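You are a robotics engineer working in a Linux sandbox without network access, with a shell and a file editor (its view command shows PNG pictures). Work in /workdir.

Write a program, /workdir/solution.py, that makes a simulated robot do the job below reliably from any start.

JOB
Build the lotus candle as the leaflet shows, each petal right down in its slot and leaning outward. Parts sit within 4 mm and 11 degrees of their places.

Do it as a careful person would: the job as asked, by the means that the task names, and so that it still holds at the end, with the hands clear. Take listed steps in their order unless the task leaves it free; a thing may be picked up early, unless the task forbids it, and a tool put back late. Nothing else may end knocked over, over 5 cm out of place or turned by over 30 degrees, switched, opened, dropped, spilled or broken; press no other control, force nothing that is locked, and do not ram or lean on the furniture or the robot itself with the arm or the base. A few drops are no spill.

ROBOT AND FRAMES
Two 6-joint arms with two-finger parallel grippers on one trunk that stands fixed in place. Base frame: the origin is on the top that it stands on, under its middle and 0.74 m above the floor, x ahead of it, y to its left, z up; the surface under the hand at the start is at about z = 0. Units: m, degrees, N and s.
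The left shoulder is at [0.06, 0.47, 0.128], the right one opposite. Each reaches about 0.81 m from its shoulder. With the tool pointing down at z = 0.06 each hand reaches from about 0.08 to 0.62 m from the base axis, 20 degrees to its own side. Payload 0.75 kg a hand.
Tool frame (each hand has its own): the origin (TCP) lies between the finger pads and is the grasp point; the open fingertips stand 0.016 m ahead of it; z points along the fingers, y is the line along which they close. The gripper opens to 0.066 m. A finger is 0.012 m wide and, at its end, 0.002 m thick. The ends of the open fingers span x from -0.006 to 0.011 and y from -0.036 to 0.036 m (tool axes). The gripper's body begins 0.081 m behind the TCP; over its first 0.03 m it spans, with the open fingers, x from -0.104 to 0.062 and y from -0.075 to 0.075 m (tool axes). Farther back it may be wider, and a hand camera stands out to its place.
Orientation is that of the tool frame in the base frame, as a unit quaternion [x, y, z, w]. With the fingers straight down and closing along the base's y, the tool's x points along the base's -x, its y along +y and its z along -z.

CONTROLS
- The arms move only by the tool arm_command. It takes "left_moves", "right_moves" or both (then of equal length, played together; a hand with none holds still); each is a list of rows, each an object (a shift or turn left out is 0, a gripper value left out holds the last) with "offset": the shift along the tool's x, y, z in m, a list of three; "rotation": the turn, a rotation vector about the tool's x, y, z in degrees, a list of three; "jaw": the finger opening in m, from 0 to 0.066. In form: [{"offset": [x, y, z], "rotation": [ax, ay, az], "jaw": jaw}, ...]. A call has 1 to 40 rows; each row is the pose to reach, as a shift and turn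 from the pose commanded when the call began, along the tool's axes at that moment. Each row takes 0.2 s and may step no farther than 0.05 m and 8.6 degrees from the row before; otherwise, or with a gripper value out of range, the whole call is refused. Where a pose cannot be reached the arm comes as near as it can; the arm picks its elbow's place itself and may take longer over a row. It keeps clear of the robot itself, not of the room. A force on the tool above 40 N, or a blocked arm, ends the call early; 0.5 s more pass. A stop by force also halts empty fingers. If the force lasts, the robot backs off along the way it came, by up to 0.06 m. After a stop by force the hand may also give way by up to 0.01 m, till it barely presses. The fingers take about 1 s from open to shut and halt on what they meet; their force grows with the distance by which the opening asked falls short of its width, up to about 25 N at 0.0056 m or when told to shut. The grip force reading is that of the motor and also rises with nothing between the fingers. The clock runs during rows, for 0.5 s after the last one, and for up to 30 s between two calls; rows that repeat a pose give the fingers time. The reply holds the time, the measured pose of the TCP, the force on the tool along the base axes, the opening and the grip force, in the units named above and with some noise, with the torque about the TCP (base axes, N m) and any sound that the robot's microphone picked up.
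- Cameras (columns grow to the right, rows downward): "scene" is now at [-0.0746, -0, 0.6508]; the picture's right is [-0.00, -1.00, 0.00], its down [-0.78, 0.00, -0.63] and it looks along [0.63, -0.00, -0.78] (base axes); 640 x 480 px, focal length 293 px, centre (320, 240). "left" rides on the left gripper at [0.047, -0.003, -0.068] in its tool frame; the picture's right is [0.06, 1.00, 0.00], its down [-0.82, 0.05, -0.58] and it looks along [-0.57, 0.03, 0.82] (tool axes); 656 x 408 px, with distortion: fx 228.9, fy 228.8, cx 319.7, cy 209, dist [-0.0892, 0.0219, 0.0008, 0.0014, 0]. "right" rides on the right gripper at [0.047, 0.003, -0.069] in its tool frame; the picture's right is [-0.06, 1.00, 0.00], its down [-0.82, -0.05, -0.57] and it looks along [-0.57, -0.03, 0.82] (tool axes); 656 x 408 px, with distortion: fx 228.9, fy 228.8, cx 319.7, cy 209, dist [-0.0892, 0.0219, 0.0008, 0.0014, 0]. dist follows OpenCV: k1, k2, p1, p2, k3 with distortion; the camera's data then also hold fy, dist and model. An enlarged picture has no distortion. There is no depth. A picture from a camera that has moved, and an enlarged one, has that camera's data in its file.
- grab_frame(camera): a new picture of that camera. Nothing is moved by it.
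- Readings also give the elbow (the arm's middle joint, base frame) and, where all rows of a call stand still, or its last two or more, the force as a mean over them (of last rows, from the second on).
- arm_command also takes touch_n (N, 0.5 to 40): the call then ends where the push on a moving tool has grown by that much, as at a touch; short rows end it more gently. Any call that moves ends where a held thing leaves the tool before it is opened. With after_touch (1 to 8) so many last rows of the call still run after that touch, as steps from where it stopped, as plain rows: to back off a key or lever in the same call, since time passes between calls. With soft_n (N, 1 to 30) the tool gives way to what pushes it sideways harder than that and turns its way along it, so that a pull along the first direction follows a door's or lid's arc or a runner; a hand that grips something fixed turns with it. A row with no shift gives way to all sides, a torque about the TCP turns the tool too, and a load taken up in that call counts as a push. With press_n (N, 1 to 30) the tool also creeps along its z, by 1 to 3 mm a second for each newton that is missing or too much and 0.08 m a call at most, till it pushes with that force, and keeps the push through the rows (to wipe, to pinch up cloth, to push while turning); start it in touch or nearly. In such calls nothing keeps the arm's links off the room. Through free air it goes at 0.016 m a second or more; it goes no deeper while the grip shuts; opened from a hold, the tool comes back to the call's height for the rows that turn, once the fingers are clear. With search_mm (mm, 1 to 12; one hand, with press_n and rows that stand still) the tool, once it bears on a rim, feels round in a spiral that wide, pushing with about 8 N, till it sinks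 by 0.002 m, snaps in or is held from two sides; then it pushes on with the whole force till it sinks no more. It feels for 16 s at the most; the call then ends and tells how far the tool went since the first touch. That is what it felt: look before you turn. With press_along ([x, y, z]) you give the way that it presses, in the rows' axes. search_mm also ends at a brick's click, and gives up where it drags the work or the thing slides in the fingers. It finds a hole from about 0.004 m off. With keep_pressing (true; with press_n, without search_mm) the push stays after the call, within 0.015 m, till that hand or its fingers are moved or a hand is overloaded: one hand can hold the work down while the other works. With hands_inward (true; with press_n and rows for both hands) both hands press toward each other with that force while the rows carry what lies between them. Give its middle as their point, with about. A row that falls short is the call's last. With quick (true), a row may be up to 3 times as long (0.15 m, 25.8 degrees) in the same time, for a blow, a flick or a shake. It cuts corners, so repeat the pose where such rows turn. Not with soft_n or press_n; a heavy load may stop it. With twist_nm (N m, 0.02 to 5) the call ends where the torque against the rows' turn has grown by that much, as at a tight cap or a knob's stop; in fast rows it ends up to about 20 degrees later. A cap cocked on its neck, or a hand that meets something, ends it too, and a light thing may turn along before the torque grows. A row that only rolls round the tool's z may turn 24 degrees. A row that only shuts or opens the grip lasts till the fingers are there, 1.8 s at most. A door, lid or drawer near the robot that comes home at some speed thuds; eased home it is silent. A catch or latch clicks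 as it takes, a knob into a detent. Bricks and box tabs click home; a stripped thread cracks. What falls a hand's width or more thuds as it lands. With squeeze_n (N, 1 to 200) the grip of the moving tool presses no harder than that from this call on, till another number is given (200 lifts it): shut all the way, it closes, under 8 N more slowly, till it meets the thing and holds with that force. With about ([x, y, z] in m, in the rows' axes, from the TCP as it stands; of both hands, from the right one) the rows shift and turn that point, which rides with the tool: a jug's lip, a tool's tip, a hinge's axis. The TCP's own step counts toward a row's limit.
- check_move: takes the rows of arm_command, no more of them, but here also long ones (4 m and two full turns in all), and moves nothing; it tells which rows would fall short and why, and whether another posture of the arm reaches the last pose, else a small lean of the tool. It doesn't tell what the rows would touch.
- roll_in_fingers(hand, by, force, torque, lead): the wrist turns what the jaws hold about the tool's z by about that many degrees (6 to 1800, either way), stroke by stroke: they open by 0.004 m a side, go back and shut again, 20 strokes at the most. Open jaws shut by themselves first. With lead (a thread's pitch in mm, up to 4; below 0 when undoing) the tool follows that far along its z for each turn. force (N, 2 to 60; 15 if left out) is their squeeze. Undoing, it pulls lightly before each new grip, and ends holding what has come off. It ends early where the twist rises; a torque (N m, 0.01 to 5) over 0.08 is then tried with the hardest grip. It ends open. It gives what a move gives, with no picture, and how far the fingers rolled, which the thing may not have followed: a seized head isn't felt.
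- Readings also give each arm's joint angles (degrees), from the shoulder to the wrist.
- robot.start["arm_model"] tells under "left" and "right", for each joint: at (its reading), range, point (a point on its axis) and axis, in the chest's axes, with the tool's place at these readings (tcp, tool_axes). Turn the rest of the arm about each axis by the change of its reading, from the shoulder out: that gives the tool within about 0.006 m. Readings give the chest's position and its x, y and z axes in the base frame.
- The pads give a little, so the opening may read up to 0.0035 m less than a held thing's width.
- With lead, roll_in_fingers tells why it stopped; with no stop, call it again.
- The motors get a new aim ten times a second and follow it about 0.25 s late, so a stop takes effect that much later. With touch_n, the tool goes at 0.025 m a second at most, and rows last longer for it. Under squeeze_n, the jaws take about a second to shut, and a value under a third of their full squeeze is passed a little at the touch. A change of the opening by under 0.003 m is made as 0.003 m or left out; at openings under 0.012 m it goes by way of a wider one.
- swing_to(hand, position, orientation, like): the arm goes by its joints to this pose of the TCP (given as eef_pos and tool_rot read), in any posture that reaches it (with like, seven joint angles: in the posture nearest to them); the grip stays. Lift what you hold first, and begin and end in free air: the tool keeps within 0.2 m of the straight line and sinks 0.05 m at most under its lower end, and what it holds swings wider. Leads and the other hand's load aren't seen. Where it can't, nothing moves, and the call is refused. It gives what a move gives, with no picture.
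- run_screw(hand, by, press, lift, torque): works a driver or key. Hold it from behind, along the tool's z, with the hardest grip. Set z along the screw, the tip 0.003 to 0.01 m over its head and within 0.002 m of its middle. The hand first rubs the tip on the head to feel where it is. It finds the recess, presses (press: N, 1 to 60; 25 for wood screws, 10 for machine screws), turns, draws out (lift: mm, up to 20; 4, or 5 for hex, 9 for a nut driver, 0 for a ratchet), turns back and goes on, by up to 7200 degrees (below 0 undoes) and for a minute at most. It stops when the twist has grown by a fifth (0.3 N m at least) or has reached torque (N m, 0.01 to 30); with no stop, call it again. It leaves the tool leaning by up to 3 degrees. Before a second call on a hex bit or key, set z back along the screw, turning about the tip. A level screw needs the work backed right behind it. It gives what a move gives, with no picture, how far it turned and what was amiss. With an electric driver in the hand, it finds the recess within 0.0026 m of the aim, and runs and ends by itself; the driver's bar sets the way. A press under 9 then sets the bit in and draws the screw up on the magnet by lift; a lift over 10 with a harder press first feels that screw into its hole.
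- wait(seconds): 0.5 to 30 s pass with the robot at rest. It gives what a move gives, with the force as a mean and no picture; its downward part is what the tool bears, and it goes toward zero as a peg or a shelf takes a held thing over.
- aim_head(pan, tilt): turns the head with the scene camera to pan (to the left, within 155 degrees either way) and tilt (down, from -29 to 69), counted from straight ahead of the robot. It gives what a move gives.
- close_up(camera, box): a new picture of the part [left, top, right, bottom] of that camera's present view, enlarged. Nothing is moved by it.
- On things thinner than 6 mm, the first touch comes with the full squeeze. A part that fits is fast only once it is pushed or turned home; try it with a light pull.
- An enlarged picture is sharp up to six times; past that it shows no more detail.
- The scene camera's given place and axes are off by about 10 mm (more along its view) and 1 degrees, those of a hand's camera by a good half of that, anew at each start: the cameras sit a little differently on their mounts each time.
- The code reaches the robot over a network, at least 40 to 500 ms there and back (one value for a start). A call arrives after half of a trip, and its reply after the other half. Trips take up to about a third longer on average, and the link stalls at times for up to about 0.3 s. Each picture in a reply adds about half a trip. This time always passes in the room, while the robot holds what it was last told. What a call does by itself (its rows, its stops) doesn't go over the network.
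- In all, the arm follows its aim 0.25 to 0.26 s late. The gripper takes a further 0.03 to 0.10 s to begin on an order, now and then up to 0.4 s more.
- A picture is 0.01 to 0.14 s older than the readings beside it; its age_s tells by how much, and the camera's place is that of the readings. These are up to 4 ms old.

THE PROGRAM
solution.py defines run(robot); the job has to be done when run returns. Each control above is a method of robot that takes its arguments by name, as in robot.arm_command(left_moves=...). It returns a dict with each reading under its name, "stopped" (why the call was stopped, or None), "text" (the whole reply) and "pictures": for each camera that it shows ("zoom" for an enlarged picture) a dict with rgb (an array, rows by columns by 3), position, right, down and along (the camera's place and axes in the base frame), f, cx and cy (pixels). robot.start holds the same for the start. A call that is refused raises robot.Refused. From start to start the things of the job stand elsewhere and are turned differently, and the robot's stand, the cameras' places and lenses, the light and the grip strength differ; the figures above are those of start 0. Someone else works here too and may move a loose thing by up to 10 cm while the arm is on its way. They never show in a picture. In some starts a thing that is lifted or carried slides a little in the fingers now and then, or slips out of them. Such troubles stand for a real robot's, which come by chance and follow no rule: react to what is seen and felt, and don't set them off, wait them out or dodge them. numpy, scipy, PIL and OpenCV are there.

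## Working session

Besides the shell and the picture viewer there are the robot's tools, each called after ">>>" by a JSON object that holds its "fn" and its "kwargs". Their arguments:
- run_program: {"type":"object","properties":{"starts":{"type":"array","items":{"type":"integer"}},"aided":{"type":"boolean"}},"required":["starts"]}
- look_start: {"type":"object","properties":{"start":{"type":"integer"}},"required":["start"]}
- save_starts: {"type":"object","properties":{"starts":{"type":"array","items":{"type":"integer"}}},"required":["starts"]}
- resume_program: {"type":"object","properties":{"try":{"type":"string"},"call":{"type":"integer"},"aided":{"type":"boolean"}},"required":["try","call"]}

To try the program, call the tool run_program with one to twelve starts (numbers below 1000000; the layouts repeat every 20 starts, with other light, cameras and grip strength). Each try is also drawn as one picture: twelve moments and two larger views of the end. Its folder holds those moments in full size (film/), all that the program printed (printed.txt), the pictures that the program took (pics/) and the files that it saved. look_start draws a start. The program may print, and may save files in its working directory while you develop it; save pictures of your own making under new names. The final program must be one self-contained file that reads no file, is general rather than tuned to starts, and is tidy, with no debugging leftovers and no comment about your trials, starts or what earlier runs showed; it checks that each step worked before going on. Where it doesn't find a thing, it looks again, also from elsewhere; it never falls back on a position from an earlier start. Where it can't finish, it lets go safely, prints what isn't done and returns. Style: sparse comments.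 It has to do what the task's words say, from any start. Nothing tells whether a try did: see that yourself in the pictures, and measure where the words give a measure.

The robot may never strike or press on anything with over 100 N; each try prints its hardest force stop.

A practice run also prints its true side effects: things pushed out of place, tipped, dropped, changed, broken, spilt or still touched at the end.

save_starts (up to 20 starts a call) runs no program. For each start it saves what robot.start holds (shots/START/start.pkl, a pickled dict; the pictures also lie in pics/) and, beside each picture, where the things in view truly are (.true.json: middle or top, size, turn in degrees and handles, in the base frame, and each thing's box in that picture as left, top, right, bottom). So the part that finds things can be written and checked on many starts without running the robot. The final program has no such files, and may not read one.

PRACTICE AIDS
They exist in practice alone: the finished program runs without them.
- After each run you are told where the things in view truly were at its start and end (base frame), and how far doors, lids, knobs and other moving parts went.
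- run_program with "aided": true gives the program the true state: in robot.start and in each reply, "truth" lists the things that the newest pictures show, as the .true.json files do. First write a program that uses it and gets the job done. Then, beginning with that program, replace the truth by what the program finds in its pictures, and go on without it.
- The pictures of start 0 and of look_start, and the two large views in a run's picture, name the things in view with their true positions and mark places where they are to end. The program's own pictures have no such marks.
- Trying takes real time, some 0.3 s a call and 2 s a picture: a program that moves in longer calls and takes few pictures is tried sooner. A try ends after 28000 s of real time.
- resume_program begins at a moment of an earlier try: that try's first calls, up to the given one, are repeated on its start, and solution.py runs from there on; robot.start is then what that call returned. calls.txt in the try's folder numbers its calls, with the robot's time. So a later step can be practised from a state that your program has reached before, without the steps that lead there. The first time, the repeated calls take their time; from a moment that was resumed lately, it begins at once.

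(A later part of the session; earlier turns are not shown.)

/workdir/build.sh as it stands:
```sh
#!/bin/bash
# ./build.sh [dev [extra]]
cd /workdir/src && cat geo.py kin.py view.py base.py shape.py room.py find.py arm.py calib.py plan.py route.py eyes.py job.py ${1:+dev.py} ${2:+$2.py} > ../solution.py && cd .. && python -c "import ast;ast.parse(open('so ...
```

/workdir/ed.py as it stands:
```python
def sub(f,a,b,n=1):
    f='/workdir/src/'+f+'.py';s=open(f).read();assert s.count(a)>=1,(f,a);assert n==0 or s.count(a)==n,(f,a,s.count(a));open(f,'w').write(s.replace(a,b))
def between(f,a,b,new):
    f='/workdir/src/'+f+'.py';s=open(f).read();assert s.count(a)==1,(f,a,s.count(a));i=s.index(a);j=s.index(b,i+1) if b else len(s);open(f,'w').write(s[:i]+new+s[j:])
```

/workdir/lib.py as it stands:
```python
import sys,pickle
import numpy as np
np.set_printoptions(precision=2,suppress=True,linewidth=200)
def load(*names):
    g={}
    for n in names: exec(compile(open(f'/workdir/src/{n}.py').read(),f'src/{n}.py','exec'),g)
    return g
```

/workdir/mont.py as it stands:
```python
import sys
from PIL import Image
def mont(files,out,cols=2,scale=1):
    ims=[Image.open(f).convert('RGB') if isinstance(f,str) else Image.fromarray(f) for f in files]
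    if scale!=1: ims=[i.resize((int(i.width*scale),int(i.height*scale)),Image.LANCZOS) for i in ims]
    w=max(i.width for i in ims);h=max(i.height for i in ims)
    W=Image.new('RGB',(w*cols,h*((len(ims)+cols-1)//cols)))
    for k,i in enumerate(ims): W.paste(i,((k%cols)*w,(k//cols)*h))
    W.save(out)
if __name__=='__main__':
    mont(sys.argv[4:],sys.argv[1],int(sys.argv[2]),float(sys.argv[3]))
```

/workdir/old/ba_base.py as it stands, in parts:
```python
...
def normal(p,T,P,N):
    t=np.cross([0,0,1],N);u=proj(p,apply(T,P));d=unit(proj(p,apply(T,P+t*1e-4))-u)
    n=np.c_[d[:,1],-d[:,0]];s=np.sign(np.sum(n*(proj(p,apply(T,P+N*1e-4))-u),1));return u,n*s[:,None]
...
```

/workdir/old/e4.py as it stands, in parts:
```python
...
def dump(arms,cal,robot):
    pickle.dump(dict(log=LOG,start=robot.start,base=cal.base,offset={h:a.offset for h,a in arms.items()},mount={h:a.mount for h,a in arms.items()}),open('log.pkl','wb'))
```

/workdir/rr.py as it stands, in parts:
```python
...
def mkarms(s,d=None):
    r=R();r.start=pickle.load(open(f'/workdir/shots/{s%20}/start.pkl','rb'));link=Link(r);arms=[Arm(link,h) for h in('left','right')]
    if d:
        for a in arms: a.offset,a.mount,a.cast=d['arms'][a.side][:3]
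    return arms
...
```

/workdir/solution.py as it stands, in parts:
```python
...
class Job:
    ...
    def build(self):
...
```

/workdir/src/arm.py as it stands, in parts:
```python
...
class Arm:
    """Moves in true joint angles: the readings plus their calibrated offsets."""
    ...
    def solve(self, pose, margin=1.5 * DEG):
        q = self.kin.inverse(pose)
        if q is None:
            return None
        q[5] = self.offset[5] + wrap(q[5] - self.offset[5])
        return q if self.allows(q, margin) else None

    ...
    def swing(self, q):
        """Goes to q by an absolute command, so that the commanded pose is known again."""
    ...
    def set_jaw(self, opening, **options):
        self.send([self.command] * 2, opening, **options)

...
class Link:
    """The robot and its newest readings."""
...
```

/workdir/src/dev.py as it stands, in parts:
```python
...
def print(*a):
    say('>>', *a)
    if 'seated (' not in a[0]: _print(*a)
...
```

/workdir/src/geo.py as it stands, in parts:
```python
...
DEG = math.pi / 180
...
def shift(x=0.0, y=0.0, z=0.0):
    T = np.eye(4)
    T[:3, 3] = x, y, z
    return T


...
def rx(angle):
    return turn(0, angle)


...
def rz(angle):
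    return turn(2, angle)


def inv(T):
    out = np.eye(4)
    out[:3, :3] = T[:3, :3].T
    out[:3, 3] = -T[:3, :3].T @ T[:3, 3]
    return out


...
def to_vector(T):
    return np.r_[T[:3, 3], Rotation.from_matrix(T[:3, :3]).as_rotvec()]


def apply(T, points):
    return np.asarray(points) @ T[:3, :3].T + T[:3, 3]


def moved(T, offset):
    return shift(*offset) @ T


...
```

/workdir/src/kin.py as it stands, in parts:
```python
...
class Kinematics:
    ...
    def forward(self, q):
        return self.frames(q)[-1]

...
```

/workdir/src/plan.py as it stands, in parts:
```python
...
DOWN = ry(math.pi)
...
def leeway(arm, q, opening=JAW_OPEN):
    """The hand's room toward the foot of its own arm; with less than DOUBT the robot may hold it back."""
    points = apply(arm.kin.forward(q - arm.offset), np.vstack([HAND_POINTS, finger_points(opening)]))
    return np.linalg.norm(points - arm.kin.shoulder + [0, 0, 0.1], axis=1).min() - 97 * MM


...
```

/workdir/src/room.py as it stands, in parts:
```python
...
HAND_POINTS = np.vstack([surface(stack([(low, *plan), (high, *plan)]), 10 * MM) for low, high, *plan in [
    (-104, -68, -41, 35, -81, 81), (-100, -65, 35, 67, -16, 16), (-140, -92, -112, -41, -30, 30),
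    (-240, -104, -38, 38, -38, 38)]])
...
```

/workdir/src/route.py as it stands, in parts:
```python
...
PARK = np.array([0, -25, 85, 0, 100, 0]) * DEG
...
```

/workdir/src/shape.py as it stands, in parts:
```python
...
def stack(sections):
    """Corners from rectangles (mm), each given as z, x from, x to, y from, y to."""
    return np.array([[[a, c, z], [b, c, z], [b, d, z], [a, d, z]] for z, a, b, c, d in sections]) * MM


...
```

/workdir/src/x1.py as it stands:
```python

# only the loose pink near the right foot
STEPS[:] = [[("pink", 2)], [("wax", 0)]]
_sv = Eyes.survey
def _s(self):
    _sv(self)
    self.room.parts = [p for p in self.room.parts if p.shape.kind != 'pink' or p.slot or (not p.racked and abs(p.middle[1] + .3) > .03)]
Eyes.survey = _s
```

```bash
cd /workdir; sed -n '18,200p' runs/019_start16/dev.txt | cut -c1-230 | grep -v "part_at\|examine"; echo; sed -n '19,200p' runs/019_start10/dev.txt | cut -c1-130| grep -v "part_at\|examine"
```

```text
 116.5 #55   v21 base 0.80 n372 [-0.0 -0.0 0.1|-0.0 0.0 -0.0]
 116.5 #55 survey 3s v21 2 blR(325,120) blR(306,187) blR(288,255) blR(388,155) blR(220,236) blR(239,169) blR(258,101) blL(574,139) piR(242,-298) piR(246,-368) piR(316,-364) piR(321,-434) piR(312,-294) piL(193,-477) whR(375,-280) w
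 138.2 #59 identify 0s [22, 23] ('[211.7 -443.1 2.0|-112.2 68.4 -0.0]', False)
 138.2 #59 plan 3s None
 138.2 #59 plan 2s None
 138.2 #59 make_room 
 138.2 #59 drag 
 151.2 #61   v24 part 0.98 n61 [0.1 -0.3 -0.1|-0.1 -0.4 0.7]
 156.2 #63   glide miss [1.6 0.4 4.3]
 167.4 #72   v26 base 0.80 n372 [-0.0 -0.0 0.1|-0.0 0.0 -0.0]
 167.4 #72 survey 3s v26 2 blR(325,120) blR(306,187) blR(388,155) blR(288,255) blR(220,236) blR(239,169) blR(258,101) blL(574,138) piR(242,-298) piR(246,-368) piR(316,-364) piR(311,-294) piR(321,-434) piL(195,-483) whR(375,-280) w
 184.7 #76 identify 0s [27, 28] ('[213.0 -449.3 2.1|-113.4 68.0 -1.9]', False)
 184.7 #76 plan 12s right L [213.0 -449.3 2.1|-113.4 68.0 -1.9]->('table', ('pink', 2)) p-99 k0.3 c6.1 open13
 201.9 #78 CALL check_move None ["right hand would fall short: row 2 (row 2: the arm would meet the robot's body; short by 0.039 m and 0.0 degrees; no clear posture reaches the last pose from here; it does with the tool turned by 
 201.9 #78 plan 4s None
 201.9 #78 plan 12s right L [213.0 -449.3 2.1|-113.4 68.0 -1.9]->('table', ('pink', 2)) p-89 k0.3 c6.6 open13
 226.3 #81 CALL check_move None ["right hand would fall short: row 1, 2 (row 1: the arm would meet the robot's body; short by 0.006 m and 0.0 degrees; no clear posture reaches the last pose from here; it does with the tool turned 
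 226.3 #81 plan 3s None
 226.3 #81 plan 3s None
 226.3 #81 make_room 
 226.3 #81 drag 
 237.3 #83   v29 part 1.00 n54 [-0.0 -0.2 0.1|-0.3 0.2 0.2]
 242.3 #85 CALL arm_command stopped in row 7 (right hand): the force on the tool passed its limit at 43 N (the readings are from after the stop); the commanded pose is now the measured one []
 242.3 #85 >> Trouble: stopped in row 7 (right hand): the force on the tool passed its limit at 43 N (the readings are from after the stop); the commanded pose is now the measured one
 242.3 #85 recover 
 250.9 #94   v31 base 0.81 n372 [-0.0 -0.0 0.0|-0.0 0.0 -0.0]
 250.9 #94 survey 3s v31 2 blR(325,120) blR(306,187) blR(388,155) blR(288,255) blR(220,236) blR(239,169) blR(258,101) blL(573,138) piR(242,-298) piR(246,-368) piR(311,-294) piR(316,-364) piR(321,-434) piL(198,-484) whR(375,-280) w
 250.9 #94 plan 3s None
 250.9 #94 plan 3s None
 250.9 #94 make_room 
 250.9 #94 drag 
 270.2 #96   v32 part 0.85 n82 [0.7 -0.6 -0.4|-0.5 0.2 -0.1]
 275.1 #98   glide miss [ 1.9 -0.6  4.6]
 278.1 #99 CALL arm_command None ["right hand out of reach, approached as far as the arm can: row 10 (row 10: the arm would meet the robot's body; short by 0.006 m and 0.0 degrees)"]
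 278.1 #99 >> Trouble: the right arm fell short
 278.1 #99 recover 
 289.4 #108   v34 base 0.81 n372 [-0.0 -0.0 0.0|-0.0 0.0 -0.0]
 289.4 #108 survey 3s v34 2 blR(325,120) blR(306,187) blR(288,255) blR(388,155) blR(220,236) blR(239,169) blR(258,101) blL(574,139) piR(242,-298) piR(246,-368) piR(316,-364) piR(311,-294) piR(321,-434) piL(188,-445) whR(375,-280) 
 307.0 #112 identify 0s [35, 36] ('[202.4 -409.8 2.1|-108.0 68.0 -1.5]', False)
 307.0 #112 plan 5s None
 307.0 #112 plan 5s None
 307.0 #112 make_room 
 307.0 #112 drag 
 323.9 #114   v37 part 0.99 n70 [0.2 -0.1 -0.3|0.1 -0.4 0.8]
 328.9 #116   glide miss [ 2.5 -0.2  4. ]
 334.0 #117 CALL arm_command stopped in row 21 (right hand): the force on the tool passed its limit at 40 N (the readings are from after the stop); the commanded pose is now the measured one []
 334.0 #117 >> Trouble: stopped in row 21 (right hand): the force on the tool passed its limit at 40 N (the readings are from after the stop); the commanded pose is now the measured one
 334.0 #117 recover 
 343.0 #126   v39 base 0.81 n372 [-0.0 -0.0 0.0|-0.0 0.0 -0.0]
 343.0 #126 survey 3s v39 2 blR(325,120) blR(306,187) blR(288,255) blR(388,155) blR(220,236) blR(239,169) blR(258,101) blL(574,138) piR(242,-298) piR(246,-368) piR(316,-364) piR(311,-294) piR(321,-434) piL(166,-345) whR(375,-280) 
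 361.2 #130 identify 0s [40, 41] ('[175.5 -309.4 2.4|-100.3 68.8 -0.5]', False)
 361.2 #130 plan 11s right L [175.5 -309.4 2.4|-100.3 68.8 -0.5]->('table', ('pink', 2)) p-80 k0.0 c0.5 open13
 379.8 #132   v42 part 1.00 n85 [0.0 -0.2 0.3|0.1 -1.5 0.1]
 386.6 #135   jaw 0.0 -> 35.9
 388.7 #137   v43 part 0.83 n78 [0.2 -0.3 -0.2|0.3 0.3 0.1]
 388.7 #137 lay [118.4 -180.0 2.8|180.0 68.8 0.0]
 404.2 #139   v44 part 0.82 n78 [0.1 0.0 -0.1|-0.2 0.2 -0.4]
 409.0 #141   jaw 50.0 -> 49.9
 411.3 #142   glide miss [ 0.1 -0.6 -2. ]
 411.3 #142 plan 0s right L [118.4 -180.0 2.3|180.0 68.8 0.0]->('pink', 2) p-30 k0.0 c0.4 open13
 420.8 #145   v45 part 0.97 n89 [0.5 1.1 -0.6|0.1 -1.3 -0.2]
 430.2 #150   jaw 0.0 -> 35.9
 432.3 #152   v46 part 0.82 n80 [0.2 0.3 -0.5|-0.3 0.1 0.2]
 432.3 #152 seat ('pink', 2)
 439.9 #154   v47 part 0.86 n79 [-0.1 0.0 0.1|0.1 -0.3 0.5]
 439.9 #155   v48 base 0.80 n94 [-1.0 -0.8 -0.4|-0.1 -0.1 0.1]
 444.2 #157   v49 part 0.78 n77 [0.3 -0.0 -0.2|-0.3 -0.7 -1.0]
 444.2 #157   v49 base 0.89 n90 [-0.5 -0.5 -0.2|-0.2 -0.0 0.0]
 448.0 #159   glide miss [ 2.1  0.5 -1.3]
 451.0 #162   v50 part 0.75 n76 [-0.0 -0.0 0.1|0.6 0.5 1.0]
 451.0 #162   v50 base 0.88 n91 [-0.9 -0.6 -0.2|-0.2 0.1 0.0]
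 457.6 #166   v51 part 0.77 n56 [0.1 0.0 0.1|-0.2 1.4 -0.0]
 457.6 #166   sits True [-0.2 0.3 -0.1|-0.2 1.3 -0.2]
 460.1 #167   jaw 50.0 -> 49.9
 462.4 #169   v52 part 0.98 n65 [1.2 -0.4 -0.1|0.4 1.8 0.8]
 462.4 #169   sits True [-0.1 -0.0 0.1|0.2 3.1 0.6]
 462.4 #169 >> The pink petal is seated (1 of 19).
 469.3 #176   v54 base 0.83 n422 [0.4 -0.0 -0.4|0.1 -0.1 0.1]
 469.3 #177 survey 3s v55 2 blR(325,120) blR(306,187) blR(288,255) blR(388,155) blR(220,236) blR(239,169) blR(258,101) blL(574,138) piR(242,-298) piR(246,-368) piR(316,-364) piR(312,-294) piR(321,-434) whR(375,-280) whR(382,-386) 
 485.8 #181 identify 0s [56, 57] ('[171.5 -124.4 0.1|72.7 0.3 -0.0]', False)
 485.8 #181 plan 1s right L [171.5 -124.4 0.1|72.7 0.3 -0.0]->('wax', 0) p-9 k0.0 c0.0 open13
 491.0 #183   v58 part 1.00 n76 [0.5 0.1 -1.7|-0.0 -0.0 -0.2]
 497.6 #186   jaw 0.0 -> 29.4
 499.6 #188   v59 part 0.80 n76 [-0.4 0.3 -0.0|-0.2 0.3 0.4]
 499.6 #188 seat ('wax', 0)
 505.4 #190   v60 part 0.83 n75 [-0.4 0.0 0.2|-0.0 -0.3 -0.6]
 505.4 #191   v61 base 0.62 n439 [-0.0 0.2 -0.9|0.0 -0.2 0.2]
 509.5 #193   v62 part 0.81 n75 [-0.2 0.0 0.1|-0.0 -0.2 -0.6]
 509.5 #193   v62 base 0.84 n232 [0.0 0.1 -0.4|0.0 -0.1 -0.0]
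 511.7 #194   glide miss [-1.5  1.5  0.9]
 517.5 #198   v63 part 0.72 n53 [-0.2 -0.0 0.1|0.1 -0.6 -0.6]
 517.5 #198   sits True [0.2 -0.1 -0.1|0.2 -0.4 -0.7]
 519.8 #199   jaw 44.0 -> 44.2
 522.3 #201   v64 part 0.89 n55 [0.0 0.3 -0.0|-0.2 0.5 0.1]
 522.3 #201   sits True [-0.3 0.0 -0.1|-0.0 0.1 -0.6]
 522.3 #201 >> The candle is seated (2 of 19).
 529.1 #208   v66 base 0.82 n423 [0.2 -0.0 -0.2|-0.0 0.0 0.0]
 529.1 #209 survey 4s v67 2 blR(325,120) blR(306,187) blR(388,155) blR(288,255) blR(220,236) blR(239,169) blR(258,101) blL(574,139) piR(242,-298) piR(246,-368) piR(316,-364) piR(311,-294) piR(321,-434) whR(375,-280) whR(378,-333) 
 529.1 #209 >> The lotus candle is built.

 118.2 #55 survey 10s v21 2 blR(417,110) blR(347,162) blR(276,232) blR(277,92) blR(347,92) blL(138,54) blL(203,299) blL(439,175) p
 144.4 #59 identify 1s [22, 23] ('[207.9 -427.1 1.3|-22.4 43.7 1.0]', False)
 144.4 #59 plan 0s right L [207.9 -427.1 1.3|-22.4 43.7 1.0]->('pink', 2) p-29 k0.5 c1.8 open13
 150.8 #61   v24 part 0.99 n89 [-0.6 0.0 0.2|0.3 -0.6 -0.1]
 157.3 #64   jaw 0.0 -> 35.3
 159.4 #66   v25 part 0.81 n78 [0.6 -0.3 -0.2|-0.0 -0.3 -0.9]
 159.4 #66 seat ('pink', 2)
 166.6 #68   v26 part 0.87 n78 [0.0 -0.1 0.3|-1.0 1.3 -0.4]
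 166.6 #69   v27 base 0.95 n66 [-1.1 -0.4 -0.4|-0.1 -0.1 0.0]
 170.8 #71   v28 part 0.78 n76 [0.0 -0.0 0.0|0.2 0.1 0.4]
 170.8 #71   v28 base 1.00 n84 [-0.6 -0.4 -0.1|-0.2 -0.0 0.0]
 175.7 #74   v29 part 0.86 n56 [0.1 -0.0 -0.0|-0.2 1.3 -0.0]
 175.7 #74   sits True [0.2 0.1 -0.4|-0.2 1.2 -0.0]
 177.8 #75   jaw 50.0 -> 50.1
 180.1 #76   glide miss [ 0.  -1.  -1.8]
 180.1 #77   v30 part 0.97 n67 [0.7 -0.1 -0.2|0.2 1.5 -0.3]
 180.1 #77   sits True [-0.1 0.1 -0.4|-0.0 2.7 -0.3]
 180.1 #77 >> The pink petal is seated (1 of 19).
 187.8 #84   v32 base 0.85 n440 [0.2 -0.1 -0.1|0.0 -0.0 0.0]
 187.8 #85 survey 12s v33 2 blR(417,110) blR(347,162) blR(276,232) blR(277,92) blR(347,92) blL(138,54) blL(203,299) blL(438,175) p
 213.6 #89 identify 1s [34, 35] ('[133.2 -176.8 0.1|91.2 0.3 -0.0]', False)
 213.6 #89 plan 0s right L [133.2 -176.8 0.1|91.2 0.3 -0.0]->('wax', 0) p-9 k0.0 c0.0 open13
 219.2 #91   v36 part 1.00 n76 [-0.1 -0.2 -1.2|-0.1 -0.1 -0.2]
 224.1 #93   jaw 0.0 -> 29.3
 226.2 #95   v37 part 0.77 n77 [0.4 0.1 -0.2|0.1 0.2 1.7]
 226.2 #95 seat ('wax', 0)
 232.1 #97   v38 part 0.82 n76 [-0.4 0.0 0.2|-0.1 -0.3 0.3]
 232.1 #98   v39 base 0.65 n423 [-0.6 -0.2 -0.3|-0.1 -0.2 0.0]
 236.1 #100   v40 part 0.82 n72 [-0.1 0.0 0.0|-0.0 -0.0 -0.3]
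 236.1 #100   v40 base 0.91 n243 [-0.3 0.1 -0.3|-0.1 -0.2 -0.0]
 242.4 #104   v41 part 0.63 n51 [-0.2 0.0 0.1|0.0 -0.5 -0.2]
 242.4 #104   sits True [0.3 0.7 -0.2|0.2 -0.5 -0.3]
 244.6 #105   jaw 44.0 -> 44.2
 246.8 #107   v42 part 0.91 n55 [0.2 0.5 0.1|-0.1 0.7 0.2]
 246.8 #107   sits True [-0.2 1.2 -0.0|0.2 0.2 -0.1]
 246.8 #107 >> The candle is seated (2 of 19).
 253.6 #114   v44 base 0.86 n438 [0.2 -0.0 -0.2|0.1 -0.1 0.0]
 253.6 #115 survey 13s v45 2 blR(347,162) blR(276,232) blR(417,110) blR(277,92) blR(347,92) blL(138,54) blL(203,299) blL(439,175) 
 253.6 #115 >> The lotus candle is built.
```

```bash
cd /workdir
cat > src/e8.py <<'E'


def run(robot):
    import pickle
    link = Link(robot)
    arms = [Arm(link, s) for s in ("left", "right")]
    for a in arms:
        a.swing(PARK)
    rng = np.random.default_rng(1)
    out = []
    for arm, jaw, count in [(arms[1], 0.0, 400), (arms[1], 0.03, 200), (arms[0], 0.05, 200)]:
        arm.set_jaw(jaw)
        n = 0
        while n < count:
            r = rng.uniform(0.1, 0.2)
            az = rng.uniform(-25, 100) * DEG * arm.kin.sign
            p = arm.kin.shoulder * [1, 1, 0] + [r * math.cos(az), r * math.sin(az), 0.012 + 0.08 * rng.uniform(0, 1) ** 2]
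            d = rng.uniform(0, 2 * math.pi)
            T = shift(*p) @ rz(d) @ rx(rng.uniform(0, 55) * DEG) @ rz(rng.uniform(0, 2 * math.pi)) @ DOWN
            q = arm.solve(T, 3 * DEG)
            if q is None or abs(q[5]) > 150 * DEG or apply(T, HAND_POINTS)[:, 2].min() < 0 or not -0.005 < leeway(arm, q, jaw) < 0.04:
                continue
            n += 1
            origin = inv(arm.kin.forward(arm.command))
            rows = []
            for s in np.linspace(0, 1, 7)[1:]:
                v = to_vector(origin @ arm.kin.forward(arm.command + (q - arm.command) * s))
                rows.append({"offset": v[:3].tolist(), "rotation": (v[3:] / DEG).tolist()})
            try:
                out.append((arm.side, q, robot.check_move(**{arm.side + "_moves": rows})["text"], jaw))
            except robot.Refused as e:
                pass
    pickle.dump(out, open("checks.pkl", "wb"))
E
cd src && cat geo.py kin.py view.py base.py shape.py room.py find.py arm.py calib.py plan.py route.py e8.py > ../solution.py; mv e8.py ../old
```

```text
(no output)
```

>>> {"fn": "run_program", "kwargs": {"starts": [16]}}

```text
start 16: the program ran to its end; ended at 333 s after 805 calls; force stops 0; side effects: none; picture: runs/020_start16/film.png
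truly, at the start (base frame, m): lotus base middle [0.35, -0.088, 0.026], turned -99.0 degrees; lotus petal middle [0.221, 0.233, 0.035], turned -75.0 degrees; lotus petal middle [0.239, 0.166, 0.035], turned -75.0 degrees; lotus petal middle [0.258, 0.098, 0.035], turned -75.0 degrees; lotus petal middle [0.288, 0.252, 0.035], turned -75.0 degrees; lotus petal middle [0.307, 0.184, 0.035], turned -75.0 degrees; lotus petal middle [0.325, 0.117, 0.035], turned -75.0 degrees; lotus petal middle [0.569, 0.14, 0.002], turned -134.0 degrees; lotus petal middle [0.388, 0.153, 0.035], turned -75.0 degrees; lotus petal middle [0.243, -0.302, 0.039], turned -86.0 degrees; lotus petal middle [0.248, -0.372, 0.039], turned -86.0 degrees; lotus petal middle [0.195, -0.476, 0.002], turned 158.0 degrees; lotus petal middle [0.313, -0.297, 0.039], turned -86.0 degrees; lotus petal middle [0.318, -0.367, 0.039], turned -86.0 degrees; lotus petal middle [0.322, -0.437, 0.039], turned -86.0 degrees; lotus petal middle [0.376, -0.284, 0.038], turned -86.0 degrees
truly, at the end (base frame, m): lotus base middle [0.35, -0.088, 0.026], turned -99.0 degrees; lotus petal middle [0.221, 0.233, 0.035], turned -75.0 degrees; lotus petal middle [0.239, 0.166, 0.035], turned -75.0 degrees; lotus petal middle [0.258, 0.098, 0.035], turned -75.0 degrees; lotus petal middle [0.288, 0.252, 0.035], turned -75.0 degrees; lotus petal middle [0.307, 0.184, 0.035], turned -75.0 degrees; lotus petal middle [0.325, 0.117, 0.035], turned -75.0 degrees; lotus petal middle [0.569, 0.14, 0.002], turned -134.0 degrees; lotus petal middle [0.388, 0.153, 0.035], turned -75.0 degrees; lotus petal middle [0.243, -0.302, 0.039], turned -86.0 degrees; lotus petal middle [0.248, -0.372, 0.039], turned -86.0 degrees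; lotus petal middle [0.195, -0.476, 0.002], turned 158.0 degrees; lotus petal middle [0.313, -0.297, 0.039], turned -86.0 degrees; lotus petal middle [0.318, -0.367, 0.039], turned -86.0 degrees; lotus petal middle [0.322, -0.437, 0.039], turned -86.0 degrees; lotus petal middle [0.376, -0.284, 0.038], turned -86.0 degrees
```

```bash
cd /workdir && cat > t14.py <<'E'
from rr import *
import re
from scipy.optimize import least_squares
o=[(*x,.066) for x in pickle.load(open('runs/018_start16/checks.pkl','rb'))]+pickle.load(open('runs/020_start16/checks.pkl','rb'))
arms={a.side:a for a in mkarms(16)}
o=[x for x in o if 'at its end' not in x[2] and np.hypot(*(arms[x[0]].kin.forward(x[1])[:3,3]-arms[x[0]].kin.shoulder)[:2])<.3]
Ts=np.array([moved(arms[s].kin.forward(q),-arms[s].kin.shoulder) for s,q,t,j in o]);y=np.array(['body' in x[2] for x in o]);J=np.array([x[3] for x in o])
Q=np.array([x[1] for x in o]);LW=np.array([leeway(arms[s],q,j) for s,q,t,j in o]);L66=np.array([leeway(arms[s],q,.066) for s,q,t,j in o])
def test(d,name):
    ths=np.sort(d);err=[np.sum((d<t)!=y) for t in ths];k=np.argmin(err);print(name,err[k],'of',len(y),'th %.3f  max bad %.3f min ok %.3f'%(ths[k],d[y].max(),d[~y].min()),'in band',np.sum((d>=d[~y].min())&(d<=d[y].max())))
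test(LW,'leeway');test(L66,'l66')
for j in(0,.03,.05,.066): print(j,[('%.2f'%y[m].mean() if m.sum() else '-') for lo in np.arange(-.005,.04,.005) for m in [(J==j)&(LW>lo)&(LW<lo+.005)]])
def model(x):
    c=x[:-2].reshape(-1,5);out=[]
    for s in(1,-1):
        loc=np.stack([np.broadcast_to(c[:,0],(len(J),len(c))),s*(c[:,1]+c[:,4]*10*J[:,None]),np.broadcast_to(c[:,2],(len(J),len(c)))],-1)
        p=np.einsum('nij,nkj->nki',Ts[:,:3,:3],loc)+Ts[:,None,:3,3]
        out.append(np.sqrt(p[...,0]**2+p[...,1]**2+(p[...,2]-np.clip(p[...,2],x[-2]-x[-1],x[-2]))**2)-c[:,3])
    return np.hstack(out).min(1)
rng=np.random.default_rng(0);best=None
for it in range(8):
    x0=np.r_[0,0,0.0,.12,.05, 0,.02,-.045,.13,.05, 0,.06,-.085,.13,0, -.08,0,-.115,.12,0, .05,0,-.08,.12,0, 0,0,-.16,.14,0, -.09,0.01]+rng.normal(0,.006,32)*(it>0)
    def res(x):
        m=model(x);return np.r_[np.sqrt(np.maximum(np.where(y,m+.001,.001-m),0)*1000+1e-9)*0+np.maximum(np.where(y,m+.0015,.0015-m),0)*1000,(x-x0)*20]
    r=least_squares(res,x0,loss='soft_l1',x_scale=.01)
    if best is None or r.cost<best.cost: best=r
print(np.round(best.x[:-2].reshape(-1,5)*1e3),best.x[-2:]*1e3);test(model(best.x),'sph')
m=model(best.x);print(np.round(np.sort(m[y])[-8:]*1e3),np.round(np.sort(m[~y])[:8]*1e3))
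for k in np.flatnonzero(y&(m>.003)): print(np.round(Q[k]/DEG),J[k],Ts[k][:3,3]*1e3,m[k],o[k][2][28:110])
E
python t14.py
```

```text
leeway 154 of 1159 th 0.011  max bad 0.039 min ok -0.005 in band 850
l66 168 of 1159 th 0.008  max bad 0.039 min ok -0.013 in band 845
0 ['0.75', '0.84', '0.60', '0.48', '0.25', '0.13', '0.00', '0.00', '0.00']
0.03 ['0.92', '0.77', '0.70', '0.52', '0.08', '0.08', '0.06', '0.00', '0.00']
0.05 ['0.92', '0.93', '0.82', '0.57', '0.57', '0.18', '0.05', '0.07', '0.05']
0.066 ['0.92', '0.83', '0.80', '0.38', '0.22', '0.00', '0.25', '0.00', '0.00']
[[   8.   -0.   17.  114.   54.]
 [  -4.    0.  -48.  151.   53.]
 [   5.   52.  -94.  141.   -1.]
 [ -80.   15.  -93.  124.   14.]
 [  55.    6.  -94.  125.  -11.]
 [  -3.   -0. -169.  142.   -1.]] [-95.62  -4.39]
sph 99 of 1159 th -0.000  max bad 0.031 min ok -0.020 in band 816
[ 9.  9. 10. 12. 12. 19. 25. 31.] [-20. -13. -13. -11. -11.  -9.  -9.  -9.]
[ 38. -15. 158. -44.  35. 144.] 0.066 [ 204.1    56.22 -112.72] 0.003740156320799992  row 4 (row 4: the arm would meet the robot's body; short by 0.007 m and 1.0 degre
[  0. -18. 146.  14.  68. -87.] 0.066 [149.92  46.45 -66.09] 0.00802009124571039  row 4 (row 4: the arm would meet the robot's body; short by 0.004 m and 1.0 degre
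[ 35. -26. 150.   8.  70.  -1.] 0.0 [ 86.66  93.08 -63.9 ] 0.0033415424837775765  row 6 (row 6: the arm would meet the robot's body; short by 0.007 m and 1.0 degre
[ 11. -15. 154.  23.  43.  65.] 0.0 [ 167.94   87.07 -110.19] 0.008276955605334563  row 6 (row 6: the arm would meet the robot's body; short by 0.007 m and 2.0 degre
[ 88. -25. 152. -20.  71.  90.] 0.0 [ 70.26 106.59 -64.97] 0.0037973606347012356  row 6 (row 6: the arm would meet the robot's body; short by 0.004 m and 0.0 degre
[-34.  -3. 149.  38.  62.  17.] 0.0 [ 184.81    4.48 -101.79] 0.012330382297860848  row 6 (row 6: the arm would meet the robot's body; short by 0.007 m and 2.0 degre
[-19. -16. 153.  -5.  42.  94.] 0.0 [ 170.78  -68.89 -114.99] 0.00762799259553279  row 6 (row 6: the arm would meet the robot's body; short by 0.003 m and 1.0 degre
[-62. -16. 158.  48.  58. -97.] 0.0 [173.61 -60.78 -85.71] 0.006205896620674223  row 6 (row 6: the arm would meet the robot's body; short by 0.006 m and 1.0 degre
[103. -16. 156. -24.  45.  57.] 0.0 [  20.86  167.08 -115.67] 0.007161684740654928  row 6 (row 6: the arm would meet the robot's body; short by 0.005 m and 1.0 degre
[-23. -14. 152.  35.  54.  24.] 0.0 [187.03  20.85 -95.25] 0.009360756139107446  row 6 (row 6: the arm would meet the robot's body; short by 0.005 m and 1.0 degre
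[ 23. -37. 152.   5.  70.  47.] 0.0 [104.17  60.71 -50.11] 0.004687424658605263  row 6 (row 6: the arm would meet the robot's body; short by 0.013 m and 1.0 degre
[-23.  -4. 150.  33.  58.  47.] 0.03 [ 169.7    27.56 -111.94] 0.006127726189693289  row 6 (row 6: the arm would meet the robot's body; short by 0.011 m and 4.0 degre
[  40.    5.  133.   -1.   91. -110.] 0.03 [105.98  86.31 -59.59] 0.007875365885795751  row 6 (row 6: the arm would meet the robot's body; short by 0.006 m and 2.0 degre
[  66.   -1.  145.  -28.   63. -106.] 0.03 [ 138.36  105.39 -107.71] 0.019438765063159016  row 6 (row 6: the arm would meet the robot's body; short by 0.026 m and 136.0 deg
[ 65. -19. 156. -10.  47.  41.] 0.03 [  84.75  124.94 -114.76] 0.0031918217822097528  row 6 (row 6: the arm would meet the robot's body; short by 0.006 m and 1.0 degre
[ 33. -19. 156. -19.  40. 143.] 0.03 [ 173.05   63.74 -110.59] 0.008669888558372224  row 6 (row 6: the arm would meet the robot's body; short by 0.012 m and 2.0 degre
[-24.   0. 148.  33.  64. 142.] 0.03 [ 165.94   32.23 -108.99] 0.00417400651544618  row 6 (row 6: the arm would meet the robot's body; short by 0.03 m and 155.0 degr
[ 80.  -1. 145. -26.  60. -80.] 0.03 [ 101.85  148.93 -114.28] 0.024901231911298755  row 6 (row 6: the arm would meet the robot's body; short by 0.029 m and 141.0 deg
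[ 32. -31. 148. -12.  73.  -0.] 0.05 [129.32 -34.27 -43.59] 0.005646061427194593 row 6 (row 6: the arm would meet the robot's body; short by 0.006 m and 1.0 degree
[-36.  -8. 148.  17.  56. 134.] 0.05 [ 158.36   52.21 -111.97] 0.01041055240769466 row 6 (row 6: the arm would meet the robot's body; short by 0.029 m and 140.0 degr
[ 29.  12. 131.   9.  91.  26.] 0.05 [107.74 -96.26 -75.21] 0.003074688757490937 row 6 (row 6: the arm would meet the robot's body; short by 0.006 m and 1.0 degree
[-18.   3. 144.  25.  84. 102.] 0.05 [120.61 -48.75 -70.67] 0.0030529796490884886 row 6 (row 6: the arm would meet the robot's body; short by 0.005 m and 2.0 degree
[ 73. -46. 157.  16.  68. -42.] 0.05 [ -15.8  -123.84  -48.26] 0.0031890779619216103 row 6 (row 6: the arm would meet the robot's body; short by 0.007 m and 2.0 degree
[ 72. -19. 155. -18.  50.  62.] 0.05 [  92.77 -134.54 -103.81] 0.008154732646713181 row 6 (row 6: the arm would meet the robot's body; short by 0.006 m and 1.0 degree
[  53.   -5.  142.   -8.   70. -131.] 0.05 [ 108.11 -100.82  -93.67] 0.011915774905216003 row 6 (row 6: the arm would meet the robot's body; short by 0.033 m and 160.0 degr
[ 60. -16. 154. -17.  44. 137.] 0.05 [ 122.04 -131.29 -112.07] 0.003987130523727372 row 6 (row 6: the arm would meet the robot's body; short by 0.006 m and 1.0 degree
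[  42.    1.  147.  -39.   72. -119.] 0.05 [176.69   2.13 -86.15] 0.004508955485467606 row 6 (row 6: the arm would meet the robot's body; short by 0.017 m and 119.0 degr
[-48.   0. 142.  29.  64. 111.] 0.05 [ 180.52   68.85 -103.9 ] 0.031262994502671324 row 6 (row 6: the arm would meet the robot's body; short by 0.025 m and 139.0 degr
```

```bash
cd /workdir; ls; cat build.sh; wc -l src/*.py
```

```text
build.sh
ed.py
lib.py
mont.py
old
pics
rr.py
runs
scn.py
shots
solution.py
src
start0
sv.py
t10.py
t11.py
t12.py
t13.py
t14.py
t4.py
t5.py
t6.py
t7.py
t8.py
t9.py
v
#!/bin/bash
# ./build.sh [dev [extra]]
cd /workdir/src && cat geo.py kin.py view.py base.py shape.py room.py find.py arm.py calib.py plan.py route.py eyes.py job.py ${1:+dev.py} ${2:+$2.py} > ../solution.py && cd .. && python -c "import ast;ast.parse(open('solution.py').read())" && wc -l solution.py
   200 src/arm.py
   116 src/base.py
    54 src/calib.py
    93 src/dev.py
   244 src/eyes.py
   186 src/find.py
   102 src/geo.py
   456 src/job.py
    68 src/kin.py
   339 src/plan.py
   156 src/room.py
    81 src/route.py
   178 src/shape.py
   200 src/view.py
     8 src/x1.py
  2481 total
```

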